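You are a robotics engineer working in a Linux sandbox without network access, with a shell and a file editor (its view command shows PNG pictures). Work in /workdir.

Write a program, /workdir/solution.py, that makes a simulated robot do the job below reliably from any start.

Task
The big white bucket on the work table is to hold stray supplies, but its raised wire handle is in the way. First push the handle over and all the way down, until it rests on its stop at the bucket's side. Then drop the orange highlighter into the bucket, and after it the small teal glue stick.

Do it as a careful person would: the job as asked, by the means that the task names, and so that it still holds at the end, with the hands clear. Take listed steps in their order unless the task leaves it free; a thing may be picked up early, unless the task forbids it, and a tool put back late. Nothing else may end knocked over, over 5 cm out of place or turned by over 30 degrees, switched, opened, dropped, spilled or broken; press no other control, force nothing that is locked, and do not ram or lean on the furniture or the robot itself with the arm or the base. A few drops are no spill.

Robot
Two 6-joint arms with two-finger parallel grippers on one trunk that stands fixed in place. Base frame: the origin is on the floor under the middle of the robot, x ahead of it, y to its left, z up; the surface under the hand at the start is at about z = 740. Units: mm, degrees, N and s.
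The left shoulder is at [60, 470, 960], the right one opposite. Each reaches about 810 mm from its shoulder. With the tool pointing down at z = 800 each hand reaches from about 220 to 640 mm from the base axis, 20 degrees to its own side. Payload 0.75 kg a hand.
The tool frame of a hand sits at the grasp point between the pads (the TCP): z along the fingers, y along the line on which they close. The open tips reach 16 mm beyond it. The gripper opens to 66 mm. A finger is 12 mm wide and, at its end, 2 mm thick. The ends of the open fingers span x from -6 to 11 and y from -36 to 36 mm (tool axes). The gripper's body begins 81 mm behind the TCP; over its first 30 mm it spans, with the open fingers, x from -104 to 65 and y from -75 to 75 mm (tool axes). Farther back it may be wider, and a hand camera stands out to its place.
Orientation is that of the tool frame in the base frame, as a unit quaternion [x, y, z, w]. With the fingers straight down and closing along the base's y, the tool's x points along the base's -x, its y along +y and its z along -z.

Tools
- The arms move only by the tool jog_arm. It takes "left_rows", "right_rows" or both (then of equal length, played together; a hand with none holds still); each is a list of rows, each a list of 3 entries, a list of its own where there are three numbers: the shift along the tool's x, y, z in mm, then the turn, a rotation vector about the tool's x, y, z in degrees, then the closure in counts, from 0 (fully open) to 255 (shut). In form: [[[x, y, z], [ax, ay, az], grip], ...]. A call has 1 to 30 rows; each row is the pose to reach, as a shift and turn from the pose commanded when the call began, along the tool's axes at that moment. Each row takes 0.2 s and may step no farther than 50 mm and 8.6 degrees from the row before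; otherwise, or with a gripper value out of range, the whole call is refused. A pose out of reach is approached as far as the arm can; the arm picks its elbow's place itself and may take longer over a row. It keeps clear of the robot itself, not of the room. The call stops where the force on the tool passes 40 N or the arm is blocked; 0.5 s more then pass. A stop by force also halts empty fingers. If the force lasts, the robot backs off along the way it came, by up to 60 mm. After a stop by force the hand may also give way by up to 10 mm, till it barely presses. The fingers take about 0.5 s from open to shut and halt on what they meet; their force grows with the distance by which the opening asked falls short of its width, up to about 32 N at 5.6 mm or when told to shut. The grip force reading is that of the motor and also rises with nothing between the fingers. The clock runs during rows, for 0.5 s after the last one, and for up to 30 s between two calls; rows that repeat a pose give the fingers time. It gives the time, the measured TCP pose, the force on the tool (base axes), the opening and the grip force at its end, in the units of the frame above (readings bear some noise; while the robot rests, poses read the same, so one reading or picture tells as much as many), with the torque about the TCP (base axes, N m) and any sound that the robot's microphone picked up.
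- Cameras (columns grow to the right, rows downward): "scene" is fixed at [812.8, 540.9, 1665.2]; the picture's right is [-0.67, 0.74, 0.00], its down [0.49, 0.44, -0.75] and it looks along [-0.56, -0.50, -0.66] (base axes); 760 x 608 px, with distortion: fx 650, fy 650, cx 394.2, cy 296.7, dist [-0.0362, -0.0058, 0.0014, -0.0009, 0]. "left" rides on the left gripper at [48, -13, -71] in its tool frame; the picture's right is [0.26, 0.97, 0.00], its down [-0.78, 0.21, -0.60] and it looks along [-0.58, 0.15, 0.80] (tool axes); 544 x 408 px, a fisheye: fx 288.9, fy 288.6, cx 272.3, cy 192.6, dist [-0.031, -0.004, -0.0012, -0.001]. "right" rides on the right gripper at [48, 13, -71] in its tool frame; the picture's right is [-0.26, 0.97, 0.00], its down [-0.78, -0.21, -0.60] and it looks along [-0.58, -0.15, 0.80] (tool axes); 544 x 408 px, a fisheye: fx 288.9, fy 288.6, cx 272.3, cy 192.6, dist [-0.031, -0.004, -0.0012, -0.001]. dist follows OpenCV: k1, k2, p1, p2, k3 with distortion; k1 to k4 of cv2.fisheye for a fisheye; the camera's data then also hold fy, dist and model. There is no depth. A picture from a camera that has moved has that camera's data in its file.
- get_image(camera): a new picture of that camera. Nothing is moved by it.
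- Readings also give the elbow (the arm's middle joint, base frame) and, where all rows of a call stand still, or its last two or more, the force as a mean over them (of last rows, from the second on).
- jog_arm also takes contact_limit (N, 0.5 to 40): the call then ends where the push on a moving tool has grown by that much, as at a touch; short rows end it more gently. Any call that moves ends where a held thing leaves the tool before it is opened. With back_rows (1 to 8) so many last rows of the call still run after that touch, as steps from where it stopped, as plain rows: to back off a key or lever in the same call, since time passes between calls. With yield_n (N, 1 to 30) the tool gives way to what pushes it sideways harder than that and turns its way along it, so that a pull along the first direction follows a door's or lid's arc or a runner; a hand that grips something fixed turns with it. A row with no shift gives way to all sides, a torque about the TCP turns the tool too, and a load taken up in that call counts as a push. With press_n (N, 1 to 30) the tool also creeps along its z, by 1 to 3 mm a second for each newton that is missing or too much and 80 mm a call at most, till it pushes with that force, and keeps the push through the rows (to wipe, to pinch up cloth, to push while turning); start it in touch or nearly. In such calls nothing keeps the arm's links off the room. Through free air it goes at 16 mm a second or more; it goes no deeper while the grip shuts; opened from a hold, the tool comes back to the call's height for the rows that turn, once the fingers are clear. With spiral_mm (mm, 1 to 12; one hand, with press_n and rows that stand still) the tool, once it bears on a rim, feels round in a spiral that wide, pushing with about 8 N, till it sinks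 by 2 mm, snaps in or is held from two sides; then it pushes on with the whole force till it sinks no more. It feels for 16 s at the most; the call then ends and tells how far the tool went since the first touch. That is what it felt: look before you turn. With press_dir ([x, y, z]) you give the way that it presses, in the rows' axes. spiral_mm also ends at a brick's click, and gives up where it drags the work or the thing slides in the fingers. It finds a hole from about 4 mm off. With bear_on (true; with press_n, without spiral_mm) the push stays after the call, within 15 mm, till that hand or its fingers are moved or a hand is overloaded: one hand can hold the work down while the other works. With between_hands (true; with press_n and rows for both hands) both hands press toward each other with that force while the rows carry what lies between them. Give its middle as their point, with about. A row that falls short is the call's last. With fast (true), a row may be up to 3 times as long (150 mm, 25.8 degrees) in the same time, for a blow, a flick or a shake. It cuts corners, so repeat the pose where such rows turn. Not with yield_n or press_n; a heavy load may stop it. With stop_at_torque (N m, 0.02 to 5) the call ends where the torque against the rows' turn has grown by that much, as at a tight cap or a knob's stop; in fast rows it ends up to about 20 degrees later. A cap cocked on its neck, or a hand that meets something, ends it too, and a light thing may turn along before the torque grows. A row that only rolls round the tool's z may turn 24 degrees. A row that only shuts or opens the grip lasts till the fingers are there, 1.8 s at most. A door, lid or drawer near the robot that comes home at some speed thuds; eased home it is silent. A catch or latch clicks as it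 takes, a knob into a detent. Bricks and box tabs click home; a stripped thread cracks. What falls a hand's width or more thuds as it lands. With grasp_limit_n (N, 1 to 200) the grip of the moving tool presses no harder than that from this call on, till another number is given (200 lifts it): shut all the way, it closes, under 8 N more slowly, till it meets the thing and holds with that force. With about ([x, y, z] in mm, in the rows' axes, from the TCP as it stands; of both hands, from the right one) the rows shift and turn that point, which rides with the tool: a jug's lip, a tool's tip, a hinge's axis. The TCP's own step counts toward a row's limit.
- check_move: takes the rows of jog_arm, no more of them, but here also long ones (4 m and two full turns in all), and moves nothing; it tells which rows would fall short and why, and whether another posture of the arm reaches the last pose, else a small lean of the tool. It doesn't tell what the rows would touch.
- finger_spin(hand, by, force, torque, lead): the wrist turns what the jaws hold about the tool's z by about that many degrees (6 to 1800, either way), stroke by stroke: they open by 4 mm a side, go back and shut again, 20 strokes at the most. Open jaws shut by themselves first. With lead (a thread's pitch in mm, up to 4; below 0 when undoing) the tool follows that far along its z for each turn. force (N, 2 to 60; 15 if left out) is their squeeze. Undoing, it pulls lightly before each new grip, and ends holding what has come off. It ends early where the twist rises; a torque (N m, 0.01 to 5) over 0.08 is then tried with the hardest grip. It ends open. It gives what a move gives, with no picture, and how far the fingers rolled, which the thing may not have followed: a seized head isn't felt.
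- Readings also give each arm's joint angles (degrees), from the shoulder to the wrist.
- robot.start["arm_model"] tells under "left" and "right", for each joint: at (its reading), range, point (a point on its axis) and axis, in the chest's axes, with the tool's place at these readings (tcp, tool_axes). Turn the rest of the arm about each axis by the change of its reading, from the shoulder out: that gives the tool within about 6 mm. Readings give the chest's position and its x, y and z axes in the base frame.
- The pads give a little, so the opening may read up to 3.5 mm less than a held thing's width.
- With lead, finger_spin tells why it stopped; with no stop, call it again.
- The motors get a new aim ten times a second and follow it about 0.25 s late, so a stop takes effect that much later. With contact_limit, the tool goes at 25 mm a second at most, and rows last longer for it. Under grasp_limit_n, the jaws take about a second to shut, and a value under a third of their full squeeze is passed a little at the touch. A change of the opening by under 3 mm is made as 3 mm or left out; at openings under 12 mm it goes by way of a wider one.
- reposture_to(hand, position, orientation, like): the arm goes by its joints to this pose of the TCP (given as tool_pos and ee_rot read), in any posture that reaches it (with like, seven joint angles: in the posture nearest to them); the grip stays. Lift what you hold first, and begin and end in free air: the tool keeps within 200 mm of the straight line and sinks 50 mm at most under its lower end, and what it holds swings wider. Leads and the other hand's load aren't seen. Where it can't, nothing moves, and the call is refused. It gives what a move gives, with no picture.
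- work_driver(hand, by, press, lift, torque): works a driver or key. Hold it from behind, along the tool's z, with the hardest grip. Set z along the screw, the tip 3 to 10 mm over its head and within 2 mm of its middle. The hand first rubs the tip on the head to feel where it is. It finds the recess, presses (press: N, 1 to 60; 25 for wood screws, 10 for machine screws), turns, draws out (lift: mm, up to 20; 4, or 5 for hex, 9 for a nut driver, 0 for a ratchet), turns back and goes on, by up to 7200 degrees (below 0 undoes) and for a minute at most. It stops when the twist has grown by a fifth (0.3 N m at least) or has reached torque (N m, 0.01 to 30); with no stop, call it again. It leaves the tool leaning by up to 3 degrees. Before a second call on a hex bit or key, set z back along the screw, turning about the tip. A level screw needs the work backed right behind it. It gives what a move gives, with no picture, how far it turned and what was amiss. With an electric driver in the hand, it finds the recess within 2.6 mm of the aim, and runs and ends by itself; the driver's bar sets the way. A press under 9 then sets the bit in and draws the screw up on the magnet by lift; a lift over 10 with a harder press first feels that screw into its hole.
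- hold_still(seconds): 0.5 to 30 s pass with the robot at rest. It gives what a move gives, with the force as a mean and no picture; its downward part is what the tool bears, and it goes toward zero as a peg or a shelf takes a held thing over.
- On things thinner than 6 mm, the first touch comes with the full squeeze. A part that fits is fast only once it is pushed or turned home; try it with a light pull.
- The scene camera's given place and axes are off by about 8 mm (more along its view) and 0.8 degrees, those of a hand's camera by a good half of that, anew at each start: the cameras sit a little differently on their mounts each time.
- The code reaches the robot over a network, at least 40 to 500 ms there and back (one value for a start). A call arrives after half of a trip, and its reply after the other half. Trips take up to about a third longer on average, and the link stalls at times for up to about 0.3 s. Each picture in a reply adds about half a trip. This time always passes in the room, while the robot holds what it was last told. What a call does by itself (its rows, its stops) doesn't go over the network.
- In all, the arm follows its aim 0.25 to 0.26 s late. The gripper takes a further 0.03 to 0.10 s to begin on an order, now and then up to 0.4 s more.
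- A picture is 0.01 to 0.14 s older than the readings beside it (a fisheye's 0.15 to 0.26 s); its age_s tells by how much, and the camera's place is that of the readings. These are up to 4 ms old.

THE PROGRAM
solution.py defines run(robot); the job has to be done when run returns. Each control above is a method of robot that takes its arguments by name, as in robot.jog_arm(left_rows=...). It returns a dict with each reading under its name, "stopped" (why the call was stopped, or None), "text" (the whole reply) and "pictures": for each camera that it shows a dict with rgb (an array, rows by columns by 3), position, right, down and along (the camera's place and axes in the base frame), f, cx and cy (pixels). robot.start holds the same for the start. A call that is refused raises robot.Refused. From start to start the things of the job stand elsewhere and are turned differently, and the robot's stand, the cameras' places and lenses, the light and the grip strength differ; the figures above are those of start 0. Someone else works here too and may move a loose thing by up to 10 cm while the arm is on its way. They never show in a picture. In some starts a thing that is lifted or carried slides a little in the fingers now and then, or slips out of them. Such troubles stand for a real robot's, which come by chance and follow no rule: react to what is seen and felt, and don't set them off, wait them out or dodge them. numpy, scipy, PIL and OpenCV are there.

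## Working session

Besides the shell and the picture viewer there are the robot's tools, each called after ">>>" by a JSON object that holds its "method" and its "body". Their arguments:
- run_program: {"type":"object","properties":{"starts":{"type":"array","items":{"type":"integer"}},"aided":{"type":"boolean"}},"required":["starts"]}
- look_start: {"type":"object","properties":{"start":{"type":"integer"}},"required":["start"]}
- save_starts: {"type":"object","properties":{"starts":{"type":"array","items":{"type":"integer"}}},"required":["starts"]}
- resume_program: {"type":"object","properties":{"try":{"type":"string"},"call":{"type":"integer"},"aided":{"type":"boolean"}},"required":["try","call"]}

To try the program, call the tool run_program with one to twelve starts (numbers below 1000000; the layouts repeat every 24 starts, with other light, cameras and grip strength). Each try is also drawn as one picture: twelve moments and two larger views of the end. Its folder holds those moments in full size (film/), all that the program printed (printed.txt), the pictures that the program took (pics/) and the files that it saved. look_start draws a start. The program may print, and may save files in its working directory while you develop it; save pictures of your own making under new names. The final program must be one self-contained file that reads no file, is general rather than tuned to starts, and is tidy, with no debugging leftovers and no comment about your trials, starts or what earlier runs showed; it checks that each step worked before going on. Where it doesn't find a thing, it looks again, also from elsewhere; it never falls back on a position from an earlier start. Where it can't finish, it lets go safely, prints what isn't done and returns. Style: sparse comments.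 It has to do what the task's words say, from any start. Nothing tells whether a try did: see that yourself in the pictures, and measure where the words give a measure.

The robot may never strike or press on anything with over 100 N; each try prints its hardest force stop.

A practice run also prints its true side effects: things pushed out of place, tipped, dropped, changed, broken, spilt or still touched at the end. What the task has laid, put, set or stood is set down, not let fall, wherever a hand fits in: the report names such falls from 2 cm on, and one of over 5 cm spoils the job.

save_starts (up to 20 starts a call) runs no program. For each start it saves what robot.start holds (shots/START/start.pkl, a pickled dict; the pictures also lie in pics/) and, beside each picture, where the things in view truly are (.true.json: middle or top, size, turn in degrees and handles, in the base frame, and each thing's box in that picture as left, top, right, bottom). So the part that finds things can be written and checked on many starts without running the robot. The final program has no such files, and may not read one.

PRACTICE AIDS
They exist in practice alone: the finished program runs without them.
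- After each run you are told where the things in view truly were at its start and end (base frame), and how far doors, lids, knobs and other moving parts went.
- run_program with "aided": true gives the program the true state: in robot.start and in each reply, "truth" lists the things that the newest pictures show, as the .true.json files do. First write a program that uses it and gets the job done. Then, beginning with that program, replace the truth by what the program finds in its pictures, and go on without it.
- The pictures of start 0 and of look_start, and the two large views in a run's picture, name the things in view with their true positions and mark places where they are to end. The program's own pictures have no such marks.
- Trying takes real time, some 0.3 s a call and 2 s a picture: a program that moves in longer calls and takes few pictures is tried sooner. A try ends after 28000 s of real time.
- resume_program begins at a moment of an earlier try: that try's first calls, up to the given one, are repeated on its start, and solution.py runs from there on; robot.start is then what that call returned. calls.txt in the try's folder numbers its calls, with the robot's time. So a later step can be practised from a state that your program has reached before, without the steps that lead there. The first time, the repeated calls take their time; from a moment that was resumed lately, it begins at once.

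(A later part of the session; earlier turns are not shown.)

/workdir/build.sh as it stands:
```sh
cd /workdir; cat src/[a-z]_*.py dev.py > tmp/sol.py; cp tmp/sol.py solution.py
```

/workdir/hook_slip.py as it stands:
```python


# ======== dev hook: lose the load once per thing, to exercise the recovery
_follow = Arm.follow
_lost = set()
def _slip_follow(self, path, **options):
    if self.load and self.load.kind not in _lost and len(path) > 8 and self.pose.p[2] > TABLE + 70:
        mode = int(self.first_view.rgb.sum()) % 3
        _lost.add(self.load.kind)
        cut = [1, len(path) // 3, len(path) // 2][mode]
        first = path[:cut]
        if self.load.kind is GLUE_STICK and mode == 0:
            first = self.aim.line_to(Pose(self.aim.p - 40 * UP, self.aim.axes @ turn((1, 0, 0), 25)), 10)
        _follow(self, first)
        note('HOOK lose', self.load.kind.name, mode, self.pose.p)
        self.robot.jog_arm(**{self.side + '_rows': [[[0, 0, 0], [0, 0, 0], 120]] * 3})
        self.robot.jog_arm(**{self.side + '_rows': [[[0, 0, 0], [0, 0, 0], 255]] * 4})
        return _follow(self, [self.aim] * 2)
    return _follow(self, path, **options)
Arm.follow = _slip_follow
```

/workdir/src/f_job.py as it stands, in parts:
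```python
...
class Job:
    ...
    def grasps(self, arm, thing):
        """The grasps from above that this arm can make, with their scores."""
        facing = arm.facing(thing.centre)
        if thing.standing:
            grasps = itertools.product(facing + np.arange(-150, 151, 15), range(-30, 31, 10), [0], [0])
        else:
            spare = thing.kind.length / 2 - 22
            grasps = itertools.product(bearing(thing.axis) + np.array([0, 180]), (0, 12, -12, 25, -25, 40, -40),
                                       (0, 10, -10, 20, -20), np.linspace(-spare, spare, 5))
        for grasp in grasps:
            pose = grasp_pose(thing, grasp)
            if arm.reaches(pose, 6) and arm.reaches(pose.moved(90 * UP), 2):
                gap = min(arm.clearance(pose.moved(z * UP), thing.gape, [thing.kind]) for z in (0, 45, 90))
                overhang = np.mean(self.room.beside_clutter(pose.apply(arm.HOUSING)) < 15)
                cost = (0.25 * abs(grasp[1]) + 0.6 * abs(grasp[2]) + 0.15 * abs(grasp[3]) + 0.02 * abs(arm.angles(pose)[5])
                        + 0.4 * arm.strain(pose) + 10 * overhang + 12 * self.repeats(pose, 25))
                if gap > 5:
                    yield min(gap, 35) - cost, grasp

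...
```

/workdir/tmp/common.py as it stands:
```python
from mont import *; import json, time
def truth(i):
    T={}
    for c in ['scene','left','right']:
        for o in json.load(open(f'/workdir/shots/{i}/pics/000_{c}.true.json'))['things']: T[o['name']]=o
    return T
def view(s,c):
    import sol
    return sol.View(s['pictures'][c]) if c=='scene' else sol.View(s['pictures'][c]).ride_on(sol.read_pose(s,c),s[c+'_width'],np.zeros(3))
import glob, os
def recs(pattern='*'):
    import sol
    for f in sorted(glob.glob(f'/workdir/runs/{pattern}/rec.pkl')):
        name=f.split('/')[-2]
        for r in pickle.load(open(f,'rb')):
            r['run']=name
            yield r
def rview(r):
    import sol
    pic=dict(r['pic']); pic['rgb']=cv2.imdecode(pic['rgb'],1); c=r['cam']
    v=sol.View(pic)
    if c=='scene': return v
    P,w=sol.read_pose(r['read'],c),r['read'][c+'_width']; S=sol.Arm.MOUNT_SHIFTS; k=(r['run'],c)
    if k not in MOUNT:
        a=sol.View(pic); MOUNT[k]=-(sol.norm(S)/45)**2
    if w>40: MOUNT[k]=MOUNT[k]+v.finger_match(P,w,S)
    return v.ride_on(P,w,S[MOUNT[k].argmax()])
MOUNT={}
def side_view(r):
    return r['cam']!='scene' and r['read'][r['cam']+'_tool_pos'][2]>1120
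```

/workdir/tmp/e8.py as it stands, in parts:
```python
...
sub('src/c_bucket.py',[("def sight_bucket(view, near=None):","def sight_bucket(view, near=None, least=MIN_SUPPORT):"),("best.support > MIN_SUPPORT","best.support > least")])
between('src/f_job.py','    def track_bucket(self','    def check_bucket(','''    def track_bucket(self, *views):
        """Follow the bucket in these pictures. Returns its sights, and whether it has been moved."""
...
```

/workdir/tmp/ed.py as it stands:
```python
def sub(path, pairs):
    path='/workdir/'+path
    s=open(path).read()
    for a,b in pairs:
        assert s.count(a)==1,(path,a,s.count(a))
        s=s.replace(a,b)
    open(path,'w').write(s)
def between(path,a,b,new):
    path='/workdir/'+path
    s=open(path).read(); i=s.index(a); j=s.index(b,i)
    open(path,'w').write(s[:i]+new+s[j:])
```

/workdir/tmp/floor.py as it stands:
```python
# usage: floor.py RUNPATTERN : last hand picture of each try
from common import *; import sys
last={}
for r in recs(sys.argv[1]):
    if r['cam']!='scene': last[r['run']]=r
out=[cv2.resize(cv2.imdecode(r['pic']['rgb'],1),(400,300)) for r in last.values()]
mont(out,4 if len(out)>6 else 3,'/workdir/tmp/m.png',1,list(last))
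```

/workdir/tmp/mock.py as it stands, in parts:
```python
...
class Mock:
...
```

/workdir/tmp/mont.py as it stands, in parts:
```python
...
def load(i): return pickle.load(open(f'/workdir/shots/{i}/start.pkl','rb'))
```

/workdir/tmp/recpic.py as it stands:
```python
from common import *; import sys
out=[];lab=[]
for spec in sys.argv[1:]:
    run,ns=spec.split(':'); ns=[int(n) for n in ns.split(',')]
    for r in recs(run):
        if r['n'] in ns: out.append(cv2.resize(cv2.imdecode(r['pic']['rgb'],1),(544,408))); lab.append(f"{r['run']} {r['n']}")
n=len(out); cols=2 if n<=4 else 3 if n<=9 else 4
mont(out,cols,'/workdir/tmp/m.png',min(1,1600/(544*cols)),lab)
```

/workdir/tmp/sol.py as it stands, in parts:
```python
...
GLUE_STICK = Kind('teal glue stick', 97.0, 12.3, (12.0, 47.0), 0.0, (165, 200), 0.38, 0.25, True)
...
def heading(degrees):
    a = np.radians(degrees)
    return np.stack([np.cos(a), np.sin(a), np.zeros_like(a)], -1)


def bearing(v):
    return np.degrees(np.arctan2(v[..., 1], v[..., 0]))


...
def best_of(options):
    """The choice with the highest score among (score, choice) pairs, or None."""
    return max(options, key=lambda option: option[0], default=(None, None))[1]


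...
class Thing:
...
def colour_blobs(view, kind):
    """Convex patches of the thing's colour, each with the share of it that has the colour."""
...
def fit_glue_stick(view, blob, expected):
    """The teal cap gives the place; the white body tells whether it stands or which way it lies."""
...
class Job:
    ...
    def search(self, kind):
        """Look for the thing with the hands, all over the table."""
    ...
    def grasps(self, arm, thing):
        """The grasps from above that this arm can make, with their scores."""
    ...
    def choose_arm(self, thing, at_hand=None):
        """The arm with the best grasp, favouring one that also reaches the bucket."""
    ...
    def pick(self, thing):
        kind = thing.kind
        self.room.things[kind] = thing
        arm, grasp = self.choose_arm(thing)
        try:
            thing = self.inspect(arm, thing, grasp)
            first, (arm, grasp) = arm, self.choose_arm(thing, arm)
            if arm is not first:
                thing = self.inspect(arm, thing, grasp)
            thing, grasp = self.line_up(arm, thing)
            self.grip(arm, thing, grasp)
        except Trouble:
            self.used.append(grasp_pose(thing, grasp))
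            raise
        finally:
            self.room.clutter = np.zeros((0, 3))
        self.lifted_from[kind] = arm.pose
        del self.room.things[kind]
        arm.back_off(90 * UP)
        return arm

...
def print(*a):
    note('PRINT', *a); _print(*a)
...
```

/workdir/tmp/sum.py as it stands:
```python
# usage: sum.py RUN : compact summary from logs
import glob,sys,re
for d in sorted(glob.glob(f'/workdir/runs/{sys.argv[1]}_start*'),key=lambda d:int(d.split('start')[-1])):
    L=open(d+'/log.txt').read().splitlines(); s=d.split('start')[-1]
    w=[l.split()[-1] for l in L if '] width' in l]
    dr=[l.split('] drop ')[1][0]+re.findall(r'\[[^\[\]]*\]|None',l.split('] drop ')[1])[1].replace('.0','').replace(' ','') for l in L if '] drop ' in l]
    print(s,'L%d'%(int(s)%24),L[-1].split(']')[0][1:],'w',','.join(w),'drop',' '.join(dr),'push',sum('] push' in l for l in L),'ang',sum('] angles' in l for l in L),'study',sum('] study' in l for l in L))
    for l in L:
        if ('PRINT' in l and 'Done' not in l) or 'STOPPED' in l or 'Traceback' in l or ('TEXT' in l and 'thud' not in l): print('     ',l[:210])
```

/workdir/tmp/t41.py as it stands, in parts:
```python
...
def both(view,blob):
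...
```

>>> {"method": "run_program", "body": {"starts": [5,8,9,10,11,12,13,14,15,16], "aided": true}}

```text
start 5: the program ran to its end; ended at 265 s after 149 calls; force stops 0; side effects: none; picture: runs/024_start5/film.png
truly, at the start (base frame, mm): lower bucket bail middle [477.0, -131.0, 1086.0], turned to 120.0 degrees (shut 0.0, open 120.0); highlighter middle [315.0, 105.0, 748.0], turned 127.0 degrees; gesso bucket middle [477.0, -131.0, 869.0], turned -59.0 degrees; glue stick middle [315.0, 364.0, 788.0], turned -61.0 degrees; small spray bottle trigger middle [630.0, 474.0, 920.0], turned to -0.0 degrees (shut 0.0, open 20.0); varnish pot lid middle [495.0, 410.0, 789.0], turned -90.0 degrees; gesso pot lid middle [460.0, 308.0, 789.0], turned -90.0 degrees; sponge middle [485.0, 520.0, 756.0]; varnish pot middle [495.0, 410.0, 766.0], turned -90.0 degrees
truly, at the end (base frame, mm): lower bucket bail middle [382.0, -188.0, 894.0], turned to -0.0 degrees (shut 0.0, open 120.0); gesso bucket middle [477.0, -130.0, 869.0], turned -59.0 degrees; glue stick middle [474.0, -197.0, 756.0], turned -97.0 degrees; small spray bottle trigger middle [630.0, 474.0, 920.0], turned to -0.0 degrees (shut 0.0, open 20.0); varnish pot lid middle [495.0, 410.0, 789.0], turned -90.0 degrees; gesso pot lid middle [460.0, 308.0, 789.0], turned -90.0 degrees
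truly, parts that move: lower bucket bail turns from 0 (shut) to 120 (open) degrees: 120 at the start, -0 to 120 on the way, -0 at the end; small spray bottle trigger turns from 0 (shut) to 20 (open) degrees: -0 at the start, -0 to -0 on the way, -0 at the end; softbox switch turns from -9 (shut) to 9 (open) degrees: 9 at the start, 9 to 9 on the way, 9 at the end
Looking again: the orange highlighter slipped out of the fingers
Looking again: the orange highlighter is not where it was seen
Looking again: the teal glue stick slipped out of the fingers
Done

start 8: the program ran to its end; ended at 307 s after 170 calls; force stops 0; side effects: none; picture: runs/024_start8/film.png
truly, at the start (base frame, mm): lower bucket bail middle [535.0, -206.0, 1086.0], turned to 120.0 degrees (shut 0.0, open 120.0); highlighter middle [375.0, 60.0, 748.0], turned 121.0 degrees; gesso bucket middle [535.0, -206.0, 869.0], turned 158.0 degrees; glue stick middle [450.0, 203.0, 788.0], turned -175.0 degrees
truly, at the end (base frame, mm): lower bucket bail middle [576.0, -103.0, 894.0], turned to -0.0 degrees (shut 0.0, open 120.0); gesso bucket middle [535.0, -206.0, 869.0], turned 158.0 degrees; glue stick middle [601.0, -209.0, 757.0], turned -180.0 degrees
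truly, parts that move: lower bucket bail turns from 0 (shut) to 120 (open) degrees: 120 at the start, -0 to 120 on the way, -0 at the end; softbox switch turns from -9 (shut) to 9 (open) degrees: 9 at the start, 9 to 9 on the way, 9 at the end
Looking again: the orange highlighter slipped out of the fingers
Looking again: the teal glue stick slipped out of the fingers
Done

start 9: the program ran to its end; ended at 275 s after 131 calls; force stops 0; side effects: none; picture: runs/024_start9/film.png
truly, at the start (base frame, mm): lower bucket bail middle [485.0, -367.0, 1086.0], turned to 120.0 degrees (shut 0.0, open 120.0); highlighter middle [316.0, -105.0, 748.0], turned 106.0 degrees; gesso bucket middle [485.0, -367.0, 869.0], turned 134.0 degrees; glue stick middle [427.0, 129.0, 788.0], turned 54.0 degrees; jar lid middle [580.0, 715.0, 1140.0], turned 0.0 degrees; texture paste jar middle [580.0, 715.0, 1102.0], turned 0.0 degrees
truly, at the end (base frame, mm): lower bucket bail middle [565.0, -290.0, 894.0], turned to -0.0 degrees (shut 0.0, open 120.0); gesso bucket middle [484.0, -367.0, 869.0], turned 134.0 degrees; glue stick middle [442.0, -368.0, 757.0], turned -108.0 degrees
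truly, parts that move: lower bucket bail turns from 0 (shut) to 120 (open) degrees: 120 at the start, -0 to 120 on the way, -0 at the end; softbox switch turns from -9 (shut) to 9 (open) degrees: 9 at the start, 9 to 9 on the way, 9 at the end
Looking again: the orange highlighter slipped out of the fingers
Done

start 10: the program ran to its end; ended at 246 s after 109 calls; force stops 0; side effects: none; picture: runs/024_start10/film.png
truly, at the start (base frame, mm): lower bucket bail middle [511.0, -261.0, 1086.0], turned to 120.0 degrees (shut 0.0, open 120.0); highlighter middle [289.0, 48.0, 748.0], turned -8.0 degrees; gesso bucket middle [511.0, -261.0, 869.0], turned 82.0 degrees; glue stick middle [388.0, 218.0, 788.0], turned -170.0 degrees; jar lid middle [530.0, 815.0, 1140.0], turned 0.0 degrees; texture paste jar middle [530.0, 815.0, 1102.0], turned 0.0 degrees; small spray bottle trigger middle [630.0, 374.0, 920.0], turned to -0.0 degrees (shut 0.0, open 20.0)
truly, at the end (base frame, mm): lower bucket bail middle [621.0, -276.0, 894.0], turned to -0.0 degrees (shut 0.0, open 120.0); gesso bucket middle [511.0, -261.0, 869.0], turned 82.0 degrees; glue stick middle [202.0, 292.0, 753.0], turned -17.0 degrees; varnish pot lid middle [495.0, 310.0, 789.0], turned -90.0 degrees; sponge middle [485.0, 420.0, 756.0]
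truly, parts that move: lower bucket bail turns from 0 (shut) to 120 (open) degrees: 120 at the start, -0 to 120 on the way, -0 at the end; small spray bottle trigger turns from 0 (shut) to 20 (open) degrees: -0 at the start, -0 to -0 on the way, -0 at the end; softbox switch turns from -9 (shut) to 9 (open) degrees: 9 at the start, 9 to 9 on the way, 9 at the end
Looking again: the orange highlighter slipped out of the fingers
Looking again: the teal glue stick slipped out of the fingers
Looking again: the teal glue stick is out of reach
Looking again: the teal glue stick is out of reach
Looking again: the teal glue stick is out of reach
Looking again: the teal glue stick is out of reach
Looking again: the teal glue stick is out of reach
Looking again: the teal glue stick is out of reach
Looking again: the teal glue stick is out of reach
Looking again: the teal glue stick is out of reach
Looking again: the teal glue stick is out of reach
Looking again: the teal glue stick is out of reach
Looking again: the teal glue stick is out of reach
Not done: dropping the glue stick into the bucket

start 11: the program ran to its end; ended at 277 s after 158 calls; force stops 0; side effects: none; picture: runs/024_start11/film.png
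truly, at the start (base frame, mm): lower bucket bail middle [575.0, -206.0, 1086.0], turned to 120.0 degrees (shut 0.0, open 120.0); highlighter middle [363.0, -22.0, 748.0], turned 87.0 degrees; gesso bucket middle [575.0, -206.0, 869.0], turned 82.0 degrees; glue stick middle [451.0, 272.0, 788.0], turned -87.0 degrees
truly, at the end (base frame, mm): lower bucket bail middle [685.0, -221.0, 894.0], turned to -0.0 degrees (shut 0.0, open 120.0); gesso bucket middle [574.0, -206.0, 869.0], turned 82.0 degrees; glue stick middle [551.0, -156.0, 757.0], turned 97.0 degrees
truly, parts that move: lower bucket bail turns from 0 (shut) to 120 (open) degrees: 120 at the start, -0 to 120 on the way, -0 at the end; softbox switch turns from -9 (shut) to 9 (open) degrees: 9 at the start, 9 to 9 on the way, 9 at the end
Looking again: the orange highlighter slipped out of the fingers
Looking again: the teal glue stick slipped out of the fingers
Done

start 12: the program ran to its end; ended at 289 s after 152 calls; force stops 0; side effects: none; picture: runs/024_start12/film.png
truly, at the start (base frame, mm): lower bucket bail middle [449.0, -88.0, 1086.0], turned to 120.0 degrees (shut 0.0, open 120.0); highlighter middle [372.0, 160.0, 748.0], turned -59.0 degrees; gesso bucket middle [449.0, -88.0, 869.0], turned -23.0 degrees; glue stick middle [209.0, 269.0, 788.0], turned -16.0 degrees; small spray bottle trigger middle [630.0, 524.0, 920.0], turned to -0.0 degrees (shut 0.0, open 20.0); varnish pot lid middle [495.0, 460.0, 789.0], turned -90.0 degrees; gesso pot lid middle [460.0, 358.0, 789.0], turned -90.0 degrees
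truly, at the end (base frame, mm): lower bucket bail middle [405.0, -191.0, 894.0], turned to -0.0 degrees (shut 0.0, open 120.0); highlighter middle [475.0, -46.0, 752.0], turned -28.0 degrees; gesso bucket middle [449.0, -89.0, 869.0], turned -23.0 degrees; glue stick middle [420.0, -108.0, 757.0], turned -133.0 degrees; gesso pot lid middle [460.0, 358.0, 789.0], turned -90.0 degrees; varnish pot lid middle [495.0, 460.0, 789.0], turned -90.0 degrees; wide brush middle [574.0, 328.0, 855.0], turned -130.0 degrees; gesso pot middle [460.0, 358.0, 766.0], turned -90.0 degrees; varnish pot middle [495.0, 460.0, 766.0], turned -90.0 degrees
truly, parts that move: lower bucket bail turns from 0 (shut) to 120 (open) degrees: 120 at the start, -0 to 120 on the way, -0 at the end; small spray bottle trigger turns from 0 (shut) to 20 (open) degrees: -0 at the start, -0 to -0 on the way, -0 at the end; softbox switch turns from -9 (shut) to 9 (open) degrees: 9 at the start, 9 to 9 on the way, 9 at the end
Looking again: the orange highlighter is not where it was seen
Looking again: the orange highlighter slipped out of the fingers
Looking again: the teal glue stick slipped out of the fingers
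Done

start 13: the program ran to its end; ended at 343 s after 173 calls; force stops 0; side effects: none; picture: runs/024_start13/film.png
truly, at the start (base frame, mm): lower bucket bail middle [455.0, -189.0, 1086.0], turned to 120.0 degrees (shut 0.0, open 120.0); highlighter middle [277.0, 81.0, 748.0], turned 118.0 degrees; gesso bucket middle [455.0, -189.0, 869.0], turned 63.0 degrees; glue stick middle [434.0, 335.0, 788.0], turned -93.0 degrees
truly, at the end (base frame, mm): lower bucket bail middle [554.0, -240.0, 894.0], turned to -0.0 degrees (shut 0.0, open 120.0); gesso bucket middle [455.0, -189.0, 869.0], turned 63.0 degrees; glue stick middle [445.0, -129.0, 757.0], turned 108.0 degrees
truly, parts that move: lower bucket bail turns from 0 (shut) to 120 (open) degrees: 120 at the start, -0 to 120 on the way, -0 at the end; softbox switch turns from -9 (shut) to 9 (open) degrees: 9 at the start, 9 to 9 on the way, 9 at the end
Looking again: the orange highlighter slipped out of the fingers
Looking again: the teal glue stick slipped out of the fingers
Done

start 14: the program ran to its end; ended at 302 s after 168 calls; force stops 0; side effects: none; picture: runs/024_start14/film.png
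truly, at the start (base frame, mm): lower bucket bail middle [496.0, -316.0, 1086.0], turned to 120.0 degrees (shut 0.0, open 120.0); highlighter middle [386.0, -43.0, 748.0], turned 65.0 degrees; gesso bucket middle [496.0, -316.0, 869.0], turned 113.0 degrees; glue stick middle [367.0, 249.0, 788.0], turned -42.0 degrees; jar lid middle [580.0, 815.0, 1140.0], turned 0.0 degrees
truly, at the end (base frame, mm): lower bucket bail middle [598.0, -272.0, 894.0], turned to -0.0 degrees (shut 0.0, open 120.0); gesso bucket middle [496.0, -316.0, 869.0], turned 113.0 degrees; glue stick middle [483.0, -342.0, 757.0], turned -175.0 degrees
truly, parts that move: lower bucket bail turns from 0 (shut) to 120 (open) degrees: 120 at the start, -0 to 120 on the way, -0 at the end; softbox switch turns from -9 (shut) to 9 (open) degrees: 9 at the start, 9 to 9 on the way, 9 at the end
Looking again: the orange highlighter slipped out of the fingers
Looking again: the teal glue stick slipped out of the fingers
Done

start 15: the program ran to its end; ended at 441 s after 203 calls; force stops 0; side effects: none; picture: runs/024_start15/film.png
truly, at the start (base frame, mm): lower bucket bail middle [513.0, -142.0, 1086.0], turned to 120.0 degrees (shut 0.0, open 120.0); highlighter middle [244.0, 135.0, 748.0], turned 142.0 degrees; gesso bucket middle [513.0, -142.0, 869.0], turned -123.0 degrees; glue stick middle [381.0, 247.0, 788.0], turned 121.0 degrees; varnish pot lid middle [545.0, 410.0, 789.0], turned -90.0 degrees; small spray bottle trigger middle [680.0, 474.0, 920.0], turned to -0.0 degrees (shut 0.0, open 20.0)
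truly, at the end (base frame, mm): lower bucket bail middle [420.0, -81.0, 894.0], turned to -0.0 degrees (shut 0.0, open 120.0); gesso bucket middle [513.0, -142.0, 869.0], turned -123.0 degrees; glue stick middle [534.0, -104.0, 757.0], turned -102.0 degrees
truly, parts that move: lower bucket bail turns from 0 (shut) to 120 (open) degrees: 120 at the start, -0 to 120 on the way, -0 at the end; small spray bottle trigger turns from 0 (shut) to 20 (open) degrees: -0 at the start, -0 to -0 on the way, -0 at the end; softbox switch turns from -9 (shut) to 9 (open) degrees: 9 at the start, 9 to 9 on the way, 9 at the end
Looking again: the orange highlighter slipped out of the fingers
Looking again: the teal glue stick slipped out of the fingers
Looking again: the teal glue stick is not where it was seen
Looking again: the teal glue stick is not where it was seen
Done

start 16: the program ran to its end; ended at 271 s after 137 calls; force stops 0; side effects: none; picture: runs/024_start16/film.png
truly, at the start (base frame, mm): lower bucket bail middle [567.0, -295.0, 1086.0], turned to 120.0 degrees (shut 0.0, open 120.0); highlighter middle [268.0, 78.0, 748.0], turned 92.0 degrees; gesso bucket middle [567.0, -295.0, 869.0], turned 92.0 degrees; glue stick middle [332.0, 109.0, 788.0], turned -81.0 degrees
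truly, at the end (base frame, mm): lower bucket bail middle [678.0, -292.0, 894.0], turned to -0.0 degrees (shut 0.0, open 120.0); highlighter middle [561.0, -258.0, 752.0], turned 8.0 degrees; gesso bucket middle [567.0, -295.0, 869.0], turned 92.0 degrees; glue stick middle [589.0, -290.0, 757.0], turned -71.0 degrees
truly, parts that move: lower bucket bail turns from 0 (shut) to 120 (open) degrees: 120 at the start, -0 to 120 on the way, -0 at the end; softbox switch turns from -9 (shut) to 9 (open) degrees: 9 at the start, 9 to 9 on the way, 9 at the end
Looking again: the orange highlighter slipped out of the fingers
Looking again: the teal glue stick slipped out of the fingers
Done
```

```bash
cd /workdir/tmp && python sum.py 024 | grep -v "slipped\|out of reach" | cut -c1-200; grep -A6 "HOOK lose teal" ../runs/024_start10/log.txt | cut -c1-170; grep -h -B3 "not where" ../runs/024_start{5,12,15}/log.txt | cut -c1-170; cat mock.py | head -30
```

```text
5 L5 149 265s w 14.7,14.7,23.5,23.5 drop l[-29,8,1063] l[-26,10,1054] push 1 ang 1 study 2
      [55 97s] PRINT Looking again: the orange highlighter is not where it was seen
8 L8 170 307s w 15.4,14.5,23.2,23.0,23.0 drop r[-10,10,951] r[-3,12,972] push 1 ang 1 study 2
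9 L9 131 275s w 14.8,14.8,23.9,23.6 drop r[-19,9,964] r[-10,4,940] push 1 ang 1 study 2
10 L10 109 246s w 14.7,14.7,23.4 drop r[-11,9,966] push 1 ang 1 study 2
      [109 246s] PRINT Not done: dropping the glue stick into the bucket
11 L11 158 277s w 14.6,15.0,23.6,23.2,23.6 drop r[-1,-5,983] r[7,3,976] push 1 ang 1 study 2
12 L12 152 289s w 14.6,14.6,23.2,23.0 drop l[-10,-17,1060] l[-13,-15,1068] push 1 ang 1 study 2
      [37 79s] PRINT Looking again: the orange highlighter is not where it was seen
13 L13 173 343s w 14.5,14.5,23.2,23.0,22.5 drop r[10,-7,969] r[8,-4,974] push 1 ang 1 study 2
14 L14 168 302s w 14.7,14.7,23.4,23.4,23.4 drop r[-14,18,967] r[-3,19,953] push 1 ang 1 study 2
15 L15 203 441s w 14.6,14.8,23.3,23.2,23.0 drop r[-9,-15,988] r[3,-3,1003] push 1 ang 1 study 2
      [119 240s] PRINT Looking again: the teal glue stick is not where it was seen
      [135 276s] PRINT Looking again: the teal glue stick is not where it was seen
16 L16 137 271s w 14.6,14.6,23.5,23.1 drop r[7,5,1011] r[11,1,971] push 1 ang 1 study 2
[94 214s] HOOK lose teal glue stick 1 [385.5, 170.2, 904.5]
[97 220s] PRINT Looking again: the teal glue stick slipped out of the fingers
[98 220s] track [(False, 0.87, [0.0, -0.0, 0.0])]
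[98 220s] found [169.8 301.1 752.3] ax 72 L m0.71 err [-32.2   9.1  -0.7]
[98 220s] PRINT Looking again: the teal glue stick is out of reach
[99 220s] track [(False, 0.86, [-0.0, -0.0, 0.0])]
[99 220s] found [169.7 301.1 752.3] ax 72 L m0.69 err [-32.3   9.1  -0.7]
[50 89s] resight orange highlighter [327.8 132.5 748.5] ax 126 L m0.89 err [-11.2  13.5   0.5]
[50 89s] grasp left [306.39, 0.0, 0.0, 0.0] 42
[55 97s] resight orange highlighter None
[55 97s] PRINT Looking again: the orange highlighter is not where it was seen
--
[33 73s] resight orange highlighter [368.5 160.  748.5] ax 124 L m0.88 err [-3.5 -0.   0.5]
[33 73s] grasp left [304.41, 0.0, 0.0, -19.5] 129
[37 79s] resight orange highlighter None
[37 79s] PRINT Looking again: the orange highlighter is not where it was seen
--
[115 233s] resight teal glue stick [303.4 141.2 752.3] ax -164 L m0.72 err [-3.6 -5.8 -0.7]
[115 233s] grasp right [16.0, 25.0, -20.0, 0.0] 0
[119 240s] resight teal glue stick None
[119 240s] PRINT Looking again: the teal glue stick is not where it was seen
--
[127 264s] grasp right [16.0, 12.0, -20.0, -26.5] 0
[132 272s] resight teal glue stick [306.2 145.4 752.3] ax -160 L m0.75 err [-0.8 -1.6 -0.7]
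[135 276s] resight teal glue stick None
[135 276s] PRINT Looking again: the teal glue stick is not where it was seen
from common import *; import sol
from scipy.spatial.transform import Rotation as R
np.set_printoptions(precision=0,suppress=True,linewidth=200)
class Mock:
    class Refused(Exception): pass
    def __init__(s,st): s.start=st; s.r={k:v for k,v in st.items()}; s.r.update(stopped=None,text=''); s.rows=0; s.trace=[]
    def jog_arm(s,**kw):
        for side in ('left','right'):
            rows=kw.get(side+'_rows')
            if not rows: continue
            P=sol.read_pose(s.r,side); prev=(np.zeros(3),R.identity())
            for sh,rv,g in rows:
                q=R.from_rotvec(rv,degrees=True)
                assert np.linalg.norm(np.array(sh)-prev[0])<=50 and np.degrees((prev[1].inv()*q).magnitude())<=8.6,'row too long'
                prev=(np.array(sh),q); s.trace.append((side,sol.Pose(P.apply(np.array(sh)),P.axes@q.as_matrix())))
            s.r=dict(s.r); s.r[side+'_tool_pos']=s.trace[-1][1].p; s.r[side+'_ee_rot']=R.from_matrix(s.trace[-1][1].axes).as_quat()
            s.r[side+'_width']=max(66*(1-g/255),getattr(s,'hold',0)); s.rows+=len(rows)
        return s.r
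```

```bash
cd /workdir/tmp && grep -h -A2 "not where" ../runs/024_start{5,12}/log.txt | cut -c1-170; python recpic.py 024_start5:50,55 024_start12:33,37 024_start15:119,135
```

```text
[55 97s] PRINT Looking again: the orange highlighter is not where it was seen
[57 99s] track [(False, 0.74, [1.0, 3.0, 0.0])]
[57 99s] found [335.4 204.4 748.5] ax 116 L m0.88 err [ 1.4 24.4  0.5]
--
[37 79s] PRINT Looking again: the orange highlighter is not where it was seen
[39 82s] track [(False, 0.76, [-0.0, 0.0, 0.0])]
[39 82s] found [376.  222.9 748.5] ax 121 L m0.74 err [ 24.  -31.1  -0.5]
```

View /workdir/tmp/m.png

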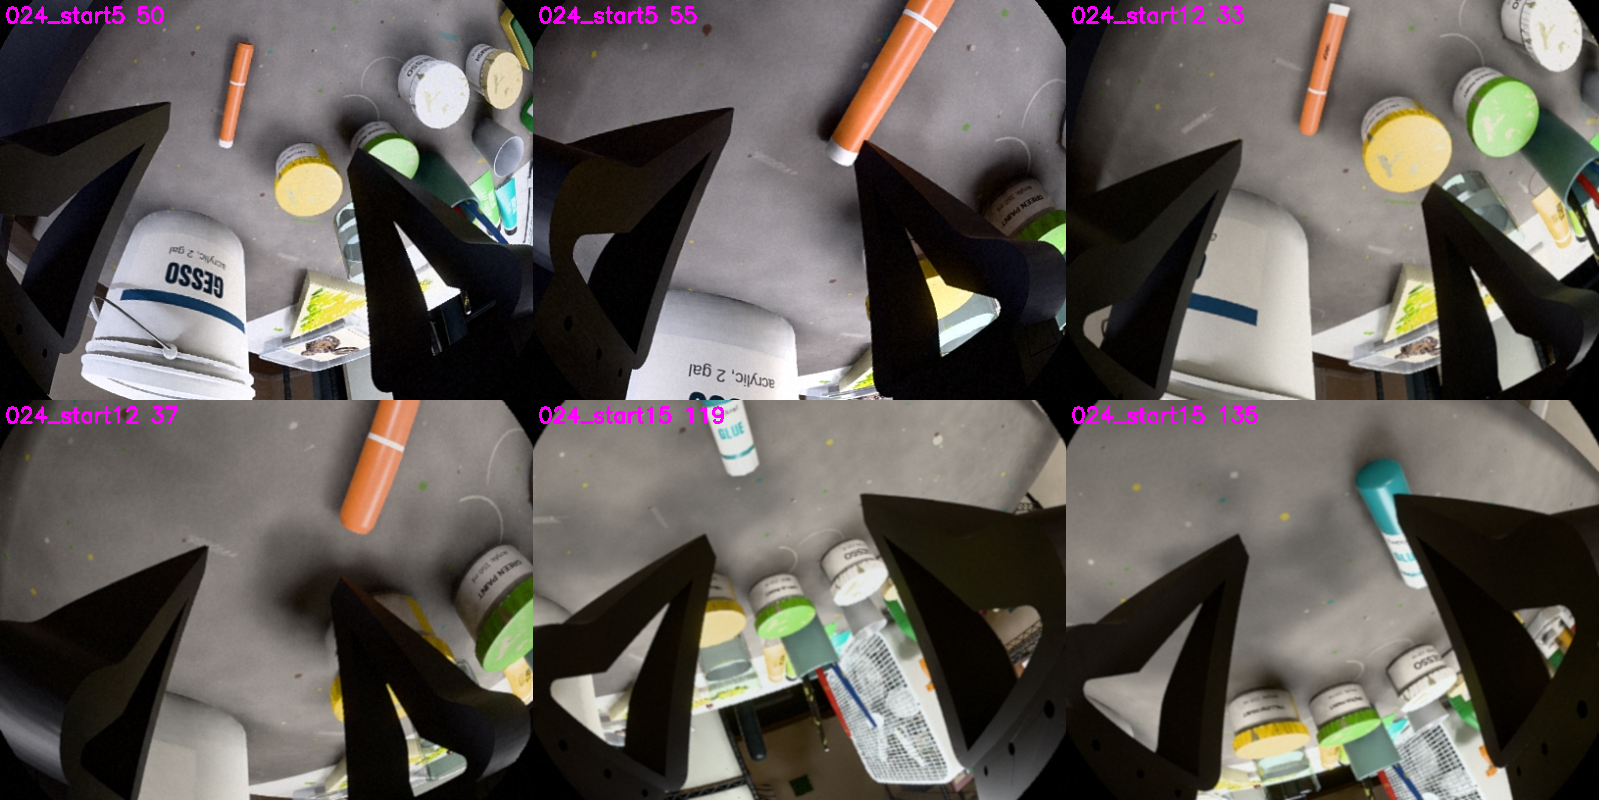

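```bash
cd /workdir/tmp && cat > t47.py <<'EOF'
from t41 import *
for r in recs('024_start15'):
    v=rview(r)
    if r['n'] in (132,135):
        print(r['n'],str(r['truth']['glue stick']),v.position,v.tone)
        for b,f in colour_blobs(v,GLUE_STICK):
            t=fit_glue_stick(v,b,None)
            if t: print('  ',b.sum(),round(f,2),t.centre,t.standing,bearing(t.axis),round(t.match,2),str(np.round(both(v,b),2).tolist()))
EOF
python t47.py
```

```text
132 {'name': 'glue stick', 'centre': [307.0, 147.0, 753.0], 'size': [25.0, 24.0, 97.0], 'yaw': 108.0, 'tilt': 90, 'foot_top_z': [739.0, 766.0]} [232.1 106.8 941. ] 0.532009
   2022 0.97 [306.2 145.4 752.3] False -160.00000000000003 0.75 [0.56, 0.38, 0.56, 0.91, 1.0, 0.98]
   284 0.87 [600.  290.4 788.5] True 0.0 0.31 [0.53, 0.52, 0.65, 0.44, 0.67, 1.96]
   28 0.96 [349.5 157.7 752.3] False -172.0 0.01 [0.01, 0.25, 0.01, 0.02, 0.93, 0.02]
135 {'name': 'glue stick', 'centre': [311.0, 213.0, 753.0], 'size': [25.0, 24.0, 97.0], 'yaw': 128.0, 'tilt': 90, 'foot_top_z': [735.0, 770.0]} [238.4 106.5 869.2] 0.48051167
   2613 0.72 [313.5 201.2 752.3] False -152.0 0.59 [0.19, 0.0, 0.15, 0.8, 0.94, 0.73]
   188 0.96 [799.3 380.  752.3] False -167.99999999999997 0.42 [0.17, 0.47, 0.17, 0.59, 0.62, 1.24]
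```

```bash
cd /workdir/tmp && python - <<'EOF'
from ed import *
sub('src/f_job.py', [('''        kind = thing.kind
        self.room.things[kind] = thing
        arm, grasp = self.choose_arm(thing)
''', '''        kind = thing.kind
        self.room.things[kind] = thing
        if not any(best_of(self.grasps(arm, thing)) for arm in self.arms):
            self.room.things[kind] = thing = self.search(kind)
        arm, grasp = self.choose_arm(thing)
''')])
EOF
cd .. && sh build.sh && cd tmp && cat > t48.py <<'EOF'
from mock import *
from sol import *
st=pickle.load(open('/workdir/shots/10/start.pkl','rb'))
job=Job(Mock(st)); job.room.bucket=np.array([511.,-261,0])
for x in (185,195,202,210,220,235):
    row=[]
    for ax in (0,30,60,73,90,120,150):
        t=Thing(GLUE_STICK,np.array([x,292,752.3]),heading(ax))
        row.append(sum(len(list(job.grasps(a,t))) for a in job.arms))
    print(x,str(row))
EOF
python t48.py
```

```text
185 [12, 4, 0, 0, 0, 0, 0]
195 [24, 17, 0, 0, 0, 0, 7]
202 [31, 25, 6, 0, 0, 4, 14]
210 [49, 40, 15, 7, 0, 12, 23]
220 [62, 61, 41, 39, 40, 37, 39]
235 [93, 96, 83, 87, 80, 73, 68]
```

```bash
cd /workdir/tmp && python - <<'EOF'
from ed import *
sub('src/f_job.py', [("(0, 10, -10, 20, -20), np.linspace", "(0, 10, -10, 20, -20, 30, -30), np.linspace")])
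EOF
cd .. && sh build.sh && cd tmp && python t48.py && sed 's/GLUE_STICK/HIGHLIGHTER/; s/752.3/748.5/; s/x,292/x,100/' t48.py > t48b.py && python t48b.py; cat ../runs/024_start10/calls.txt | sed -n 92,100p | cut -c1-150
```

```text
185 [16, 8, 0, 0, 0, 0, 3]
195 [29, 26, 3, 0, 0, 3, 14]
202 [41, 37, 18, 6, 0, 16, 23]
210 [61, 58, 41, 38, 70, 38, 37]
220 [81, 87, 86, 102, 110, 82, 60]
235 [121, 132, 145, 157, 150, 132, 101]
185 [43, 25, 3, 0, 0, 1, 19]
195 [55, 40, 19, 10, 0, 13, 38]
202 [78, 55, 41, 35, 24, 24, 44]
210 [96, 74, 63, 70, 110, 42, 65]
220 [124, 98, 102, 129, 130, 68, 89]
235 [160, 156, 168, 182, 153, 116, 138]
92 207.2 s jog_arm
93 209.7 s jog_arm
94 213.5 s jog_arm
95 216.3 s jog_arm
96 218.3 s jog_arm
97 219.7 s jog_arm
98 220.1 s get_image
99 222.0 s get_image
100 223.9 s get_image
```

```bash
cd /workdir && sh build.sh && cat hook_slip.py >> solution.py
```

```text
(no output)
```

>>> {"method": "run_program", "body": {"starts": [10,17,18,19,20,21,22,23], "aided": true}}

```text
start 10: the program ran to its end; ended at 309 s after 135 calls; force stops 0; side effects: none; picture: runs/025_start10/film.png
truly, at the start (base frame, mm): lower bucket bail middle [511.0, -261.0, 1086.0], turned to 120.0 degrees (shut 0.0, open 120.0); highlighter middle [289.0, 48.0, 748.0], turned -8.0 degrees; gesso bucket middle [511.0, -261.0, 869.0], turned 82.0 degrees; glue stick middle [388.0, 218.0, 788.0], turned -170.0 degrees; jar lid middle [530.0, 815.0, 1140.0], turned 0.0 degrees; texture paste jar middle [530.0, 815.0, 1102.0], turned 0.0 degrees; small spray bottle trigger middle [630.0, 374.0, 920.0], turned to -0.0 degrees (shut 0.0, open 20.0)
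truly, at the end (base frame, mm): lower bucket bail middle [621.0, -276.0, 894.0], turned to -0.0 degrees (shut 0.0, open 120.0); gesso bucket middle [511.0, -261.0, 869.0], turned 82.0 degrees; glue stick middle [507.0, -297.0, 757.0], turned 138.0 degrees; varnish pot lid middle [495.0, 310.0, 789.0], turned -90.0 degrees
truly, parts that move: lower bucket bail turns from 0 (shut) to 120 (open) degrees: 120 at the start, -0 to 120 on the way, -0 at the end; small spray bottle trigger turns from 0 (shut) to 20 (open) degrees: -0 at the start, -0 to -0 on the way, -0 at the end; softbox switch turns from -9 (shut) to 9 (open) degrees: 9 at the start, 9 to 9 on the way, 9 at the end
Looking again: the orange highlighter slipped out of the fingers
Looking again: the teal glue stick slipped out of the fingers
Done

start 17: the program ran to its end; ended at 349 s after 182 calls; force stops 0; side effects: none; picture: runs/025_start17/film.png
truly, at the start (base frame, mm): lower bucket bail middle [565.0, -49.0, 1086.0], turned to 120.0 degrees (shut 0.0, open 120.0); highlighter middle [468.0, 166.0, 748.0], turned -49.0 degrees; gesso bucket middle [565.0, -49.0, 869.0], turned -83.0 degrees; glue stick middle [360.0, 341.0, 788.0], turned -79.0 degrees
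truly, at the end (base frame, mm): lower bucket bail middle [455.0, -63.0, 894.0], turned to -0.0 degrees (shut 0.0, open 120.0); gesso bucket middle [566.0, -50.0, 869.0], turned -83.0 degrees; glue stick middle [550.0, -15.0, 757.0], turned 68.0 degrees
truly, parts that move: lower bucket bail turns from 0 (shut) to 120 (open) degrees: 120 at the start, -0 to 120 on the way, -0 at the end; softbox switch turns from -9 (shut) to 9 (open) degrees: 9 at the start, 9 to 9 on the way, 9 at the end
Looking again: the orange highlighter slipped out of the fingers
Looking again: the teal glue stick slipped out of the fingers
Done

start 18: the program ran to its end; ended at 411 s after 225 calls; force stops 0; side effects: none; picture: runs/025_start18/film.png
truly, at the start (base frame, mm): lower bucket bail middle [579.0, -166.0, 1086.0], turned to 120.0 degrees (shut 0.0, open 120.0); highlighter middle [322.0, 102.0, 748.0], turned 172.0 degrees; gesso bucket middle [579.0, -166.0, 869.0], turned 110.0 degrees; glue stick middle [485.0, 182.0, 788.0], turned -148.0 degrees
truly, at the end (base frame, mm): lower bucket bail middle [684.0, -128.0, 894.0], turned to -0.0 degrees (shut 0.0, open 120.0); gesso bucket middle [579.0, -166.0, 869.0], turned 110.0 degrees; glue stick middle [576.0, -192.0, 756.0], turned -51.0 degrees
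truly, parts that move: lower bucket bail turns from 0 (shut) to 120 (open) degrees: 120 at the start, -0 to 120 on the way, -0 at the end; softbox switch turns from -9 (shut) to 9 (open) degrees: 9 at the start, 9 to 9 on the way, 9 at the end; small spray bottle trigger turns from 0 (shut) to 20 (open) degrees: -0 at the start, -0 to -0 on the way, -0 at the end
Looking again: the bucket has moved
Looking again: the orange highlighter slipped out of the fingers
Looking again: the teal glue stick slipped out of the fingers
Done

start 19: the program ran to its end; ended at 323 s after 158 calls; force stops 0; side effects: none; picture: runs/025_start19/film.png
truly, at the start (base frame, mm): lower bucket bail middle [580.0, -154.0, 1086.0], turned to 120.0 degrees (shut 0.0, open 120.0); highlighter middle [411.0, 81.0, 748.0], turned -118.0 degrees; gesso bucket middle [580.0, -154.0, 869.0], turned 81.0 degrees; glue stick middle [343.0, 172.0, 788.0], turned 6.0 degrees
truly, at the end (base frame, mm): lower bucket bail middle [690.0, -172.0, 894.0], turned to -0.0 degrees (shut 0.0, open 120.0); gesso bucket middle [580.0, -154.0, 869.0], turned 81.0 degrees; glue stick middle [588.0, -189.0, 757.0], turned -65.0 degrees
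truly, parts that move: lower bucket bail turns from 0 (shut) to 120 (open) degrees: 120 at the start, -0 to 120 on the way, -0 at the end
Looking again: the orange highlighter slipped out of the fingers
Looking again: the teal glue stick slipped out of the fingers
Done

start 20: the program ran to its end; ended at 276 s after 155 calls; force stops 0; side effects: none; picture: runs/025_start20/film.png
truly, at the start (base frame, mm): lower bucket bail middle [497.0, -43.0, 1086.0], turned to 120.0 degrees (shut 0.0, open 120.0); highlighter middle [266.0, 158.0, 748.0], turned 178.0 degrees; gesso bucket middle [497.0, -43.0, 869.0], turned -124.0 degrees; glue stick middle [332.0, 362.0, 788.0], turned 128.0 degrees
truly, at the end (base frame, mm): lower bucket bail middle [405.0, 17.0, 894.0], turned to -0.0 degrees (shut 0.0, open 120.0); highlighter middle [548.0, 0.0, 752.0], turned 131.0 degrees; gesso bucket middle [498.0, -44.0, 869.0], turned -124.0 degrees; glue stick middle [500.0, -10.0, 757.0], turned 42.0 degrees; gesso pot lid middle [510.0, 408.0, 789.0], turned -90.0 degrees; varnish pot lid middle [545.0, 510.0, 789.0], turned -90.0 degrees
truly, parts that move: lower bucket bail turns from 0 (shut) to 120 (open) degrees: 120 at the start, -0 to 120 on the way, -0 at the end; softbox switch turns from -9 (shut) to 9 (open) degrees: 9 at the start, 9 to 9 on the way, 9 at the end; small spray bottle trigger turns from 0 (shut) to 20 (open) degrees: -0 at the start, -0 to -0 on the way, -0 at the end
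Looking again: the orange highlighter slipped out of the fingers
Looking again: the teal glue stick slipped out of the fingers
Done

start 21: the program ran to its end; ended at 285 s after 156 calls; force stops 0; side effects: none; picture: runs/025_start21/film.png
truly, at the start (base frame, mm): lower bucket bail middle [457.0, -58.0, 1086.0], turned to 120.0 degrees (shut 0.0, open 120.0); highlighter middle [281.0, 163.0, 748.0], turned 138.0 degrees; gesso bucket middle [457.0, -58.0, 869.0], turned -88.0 degrees; glue stick middle [436.0, 259.0, 788.0], turned 32.0 degrees
truly, at the end (base frame, mm): lower bucket bail middle [346.0, -63.0, 894.0], turned to -0.0 degrees (shut 0.0, open 120.0); highlighter middle [465.0, -23.0, 752.0], turned -141.0 degrees; gesso bucket middle [458.0, -59.0, 869.0], turned -88.0 degrees; glue stick middle [521.0, -35.0, 765.0], turned -159.0 degrees; varnish pot lid middle [545.0, 410.0, 789.0], turned -90.0 degrees
truly, parts that move: lower bucket bail turns from 0 (shut) to 120 (open) degrees: 120 at the start, -0 to 120 on the way, -0 at the end; small spray bottle trigger turns from 0 (shut) to 20 (open) degrees: -0 at the start, -0 to -0 on the way, -0 at the end
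Looking again: the orange highlighter slipped out of the fingers
Looking again: the orange highlighter slipped out of the fingers
Looking again: the teal glue stick slipped out of the fingers
Done

start 22: the program ran to its end; ended at 293 s after 159 calls; force stops 0; side effects: none; picture: runs/025_start22/film.png
truly, at the start (base frame, mm): lower bucket bail middle [394.0, -181.0, 1086.0], turned to 120.0 degrees (shut 0.0, open 120.0); highlighter middle [217.0, 58.0, 748.0], turned -67.0 degrees; gesso bucket middle [394.0, -181.0, 869.0], turned -78.0 degrees; glue stick middle [256.0, 251.0, 788.0], turned 114.0 degrees; small spray bottle trigger middle [630.0, 424.0, 920.0], turned to -0.0 degrees (shut 0.0, open 20.0)
truly, at the end (base frame, mm): lower bucket bail middle [286.0, -205.0, 894.0], turned to -0.0 degrees (shut 0.0, open 120.0); highlighter middle [401.0, -192.0, 752.0], turned -31.0 degrees; gesso bucket middle [395.0, -181.0, 869.0], turned -78.0 degrees; glue stick middle [367.0, -198.0, 757.0], turned 59.0 degrees; varnish pot lid middle [495.0, 360.0, 789.0], turned -90.0 degrees
truly, parts that move: lower bucket bail turns from 0 (shut) to 120 (open) degrees: 120 at the start, -0 to 120 on the way, -0 at the end; small spray bottle trigger turns from 0 (shut) to 20 (open) degrees: -0 at the start, -0 to -0 on the way, -0 at the end
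Looking again: the orange highlighter slipped out of the fingers
Looking again: the teal glue stick slipped out of the fingers
Done

start 23: the program ran to its end; ended at 292 s after 140 calls; force stops 0; side effects: none; picture: runs/025_start23/film.png
truly, at the start (base frame, mm): lower bucket bail middle [412.0, -155.0, 1086.0], turned to 120.0 degrees (shut 0.0, open 120.0); highlighter middle [243.0, 156.0, 748.0], turned 162.0 degrees; gesso bucket middle [412.0, -155.0, 869.0], turned -46.0 degrees; glue stick middle [275.0, 266.0, 788.0], turned -153.0 degrees; small spray bottle trigger middle [630.0, 424.0, 920.0], turned to -0.0 degrees (shut 0.0, open 20.0)
truly, at the end (base frame, mm): lower bucket bail middle [334.0, -232.0, 894.0], turned to -0.0 degrees (shut 0.0, open 120.0); gesso bucket middle [414.0, -155.0, 869.0], turned -46.0 degrees; glue stick middle [397.0, -195.0, 765.0], turned -65.0 degrees; varnish pot lid middle [495.0, 360.0, 789.0], turned -90.0 degrees
truly, parts that move: lower bucket bail turns from 0 (shut) to 120 (open) degrees: 120 at the start, -0 to 120 on the way, -0 at the end; small spray bottle trigger turns from 0 (shut) to 20 (open) degrees: -0 at the start, -0 to -0 on the way, -0 at the end
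Looking again: the orange highlighter slipped out of the fingers
Looking again: the teal glue stick slipped out of the fingers
Done
```

```bash
cd /workdir/tmp && python sum.py 025 | grep -v "slipped" | cut -c1-200; python floor.py '025*'
```

```text
10 L10 135 309s w 14.7,14.7,23.4,23.4 drop r[-11,12,969] r[-6,11,960] push 1 ang 1 study 2
17 L17 182 349s w 15.7,15.0,14.7,23.4,23.0 drop l[-1,-5,1079] l[-17,9,1056] push 1 ang 3 study 2
18 L18 225 411s w 14.8,14.8,23.7,23.1,23.2 drop r[8,-8,1011] r[4,-13,1025] push 2 ang 4 study 4
      [10 15s] PRINT Looking again: the bucket has moved
19 L19 158 323s w 15.9,15.9,23.3,23.3,23.3 drop r[11,-8,1014] r[14,-17,993] push 1 ang 1 study 2
      [46 90s] STOPPED stopped in row 5 (right hand): the held thing left the tool; the commanded pose is now the measured one [397.6, 65.6, 917.6] [-7.0, -10.8, -3.3] 21.4 [57.7, 39.4, 0.0, 63.2, 0.2
20 L20 155 276s w 14.7,14.4,23.1,23.1 drop l[-14,-19,1033] l[-12,-14,1016] push 1 ang 1 study 2
21 L21 156 285s w 14.7,15.7,14.7,23.4,22.7 drop l[-15,-1,1026] l[-21,2,1027] push 1 ang 1 study 2
      [66 116s] STOPPED stopped in row 7 (left hand): the held thing left the tool; the commanded pose is now the measured one [276.6, 176.7, 819.7] [0.9, -1.9, 0.7] 25.8 [53.6, 18.5, 0.0, 114.8, -0.2
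22 L22 159 293s w 15.7,16.0,23.2,24.4 drop l[-2,22,1058] l[1,31,1054] push 1 ang 1 study 2
23 L23 140 292s w 14.6,14.6,23.5,23.2 drop l[10,38,1023] l[18,15,1057] push 1 ang 1 study 2
```

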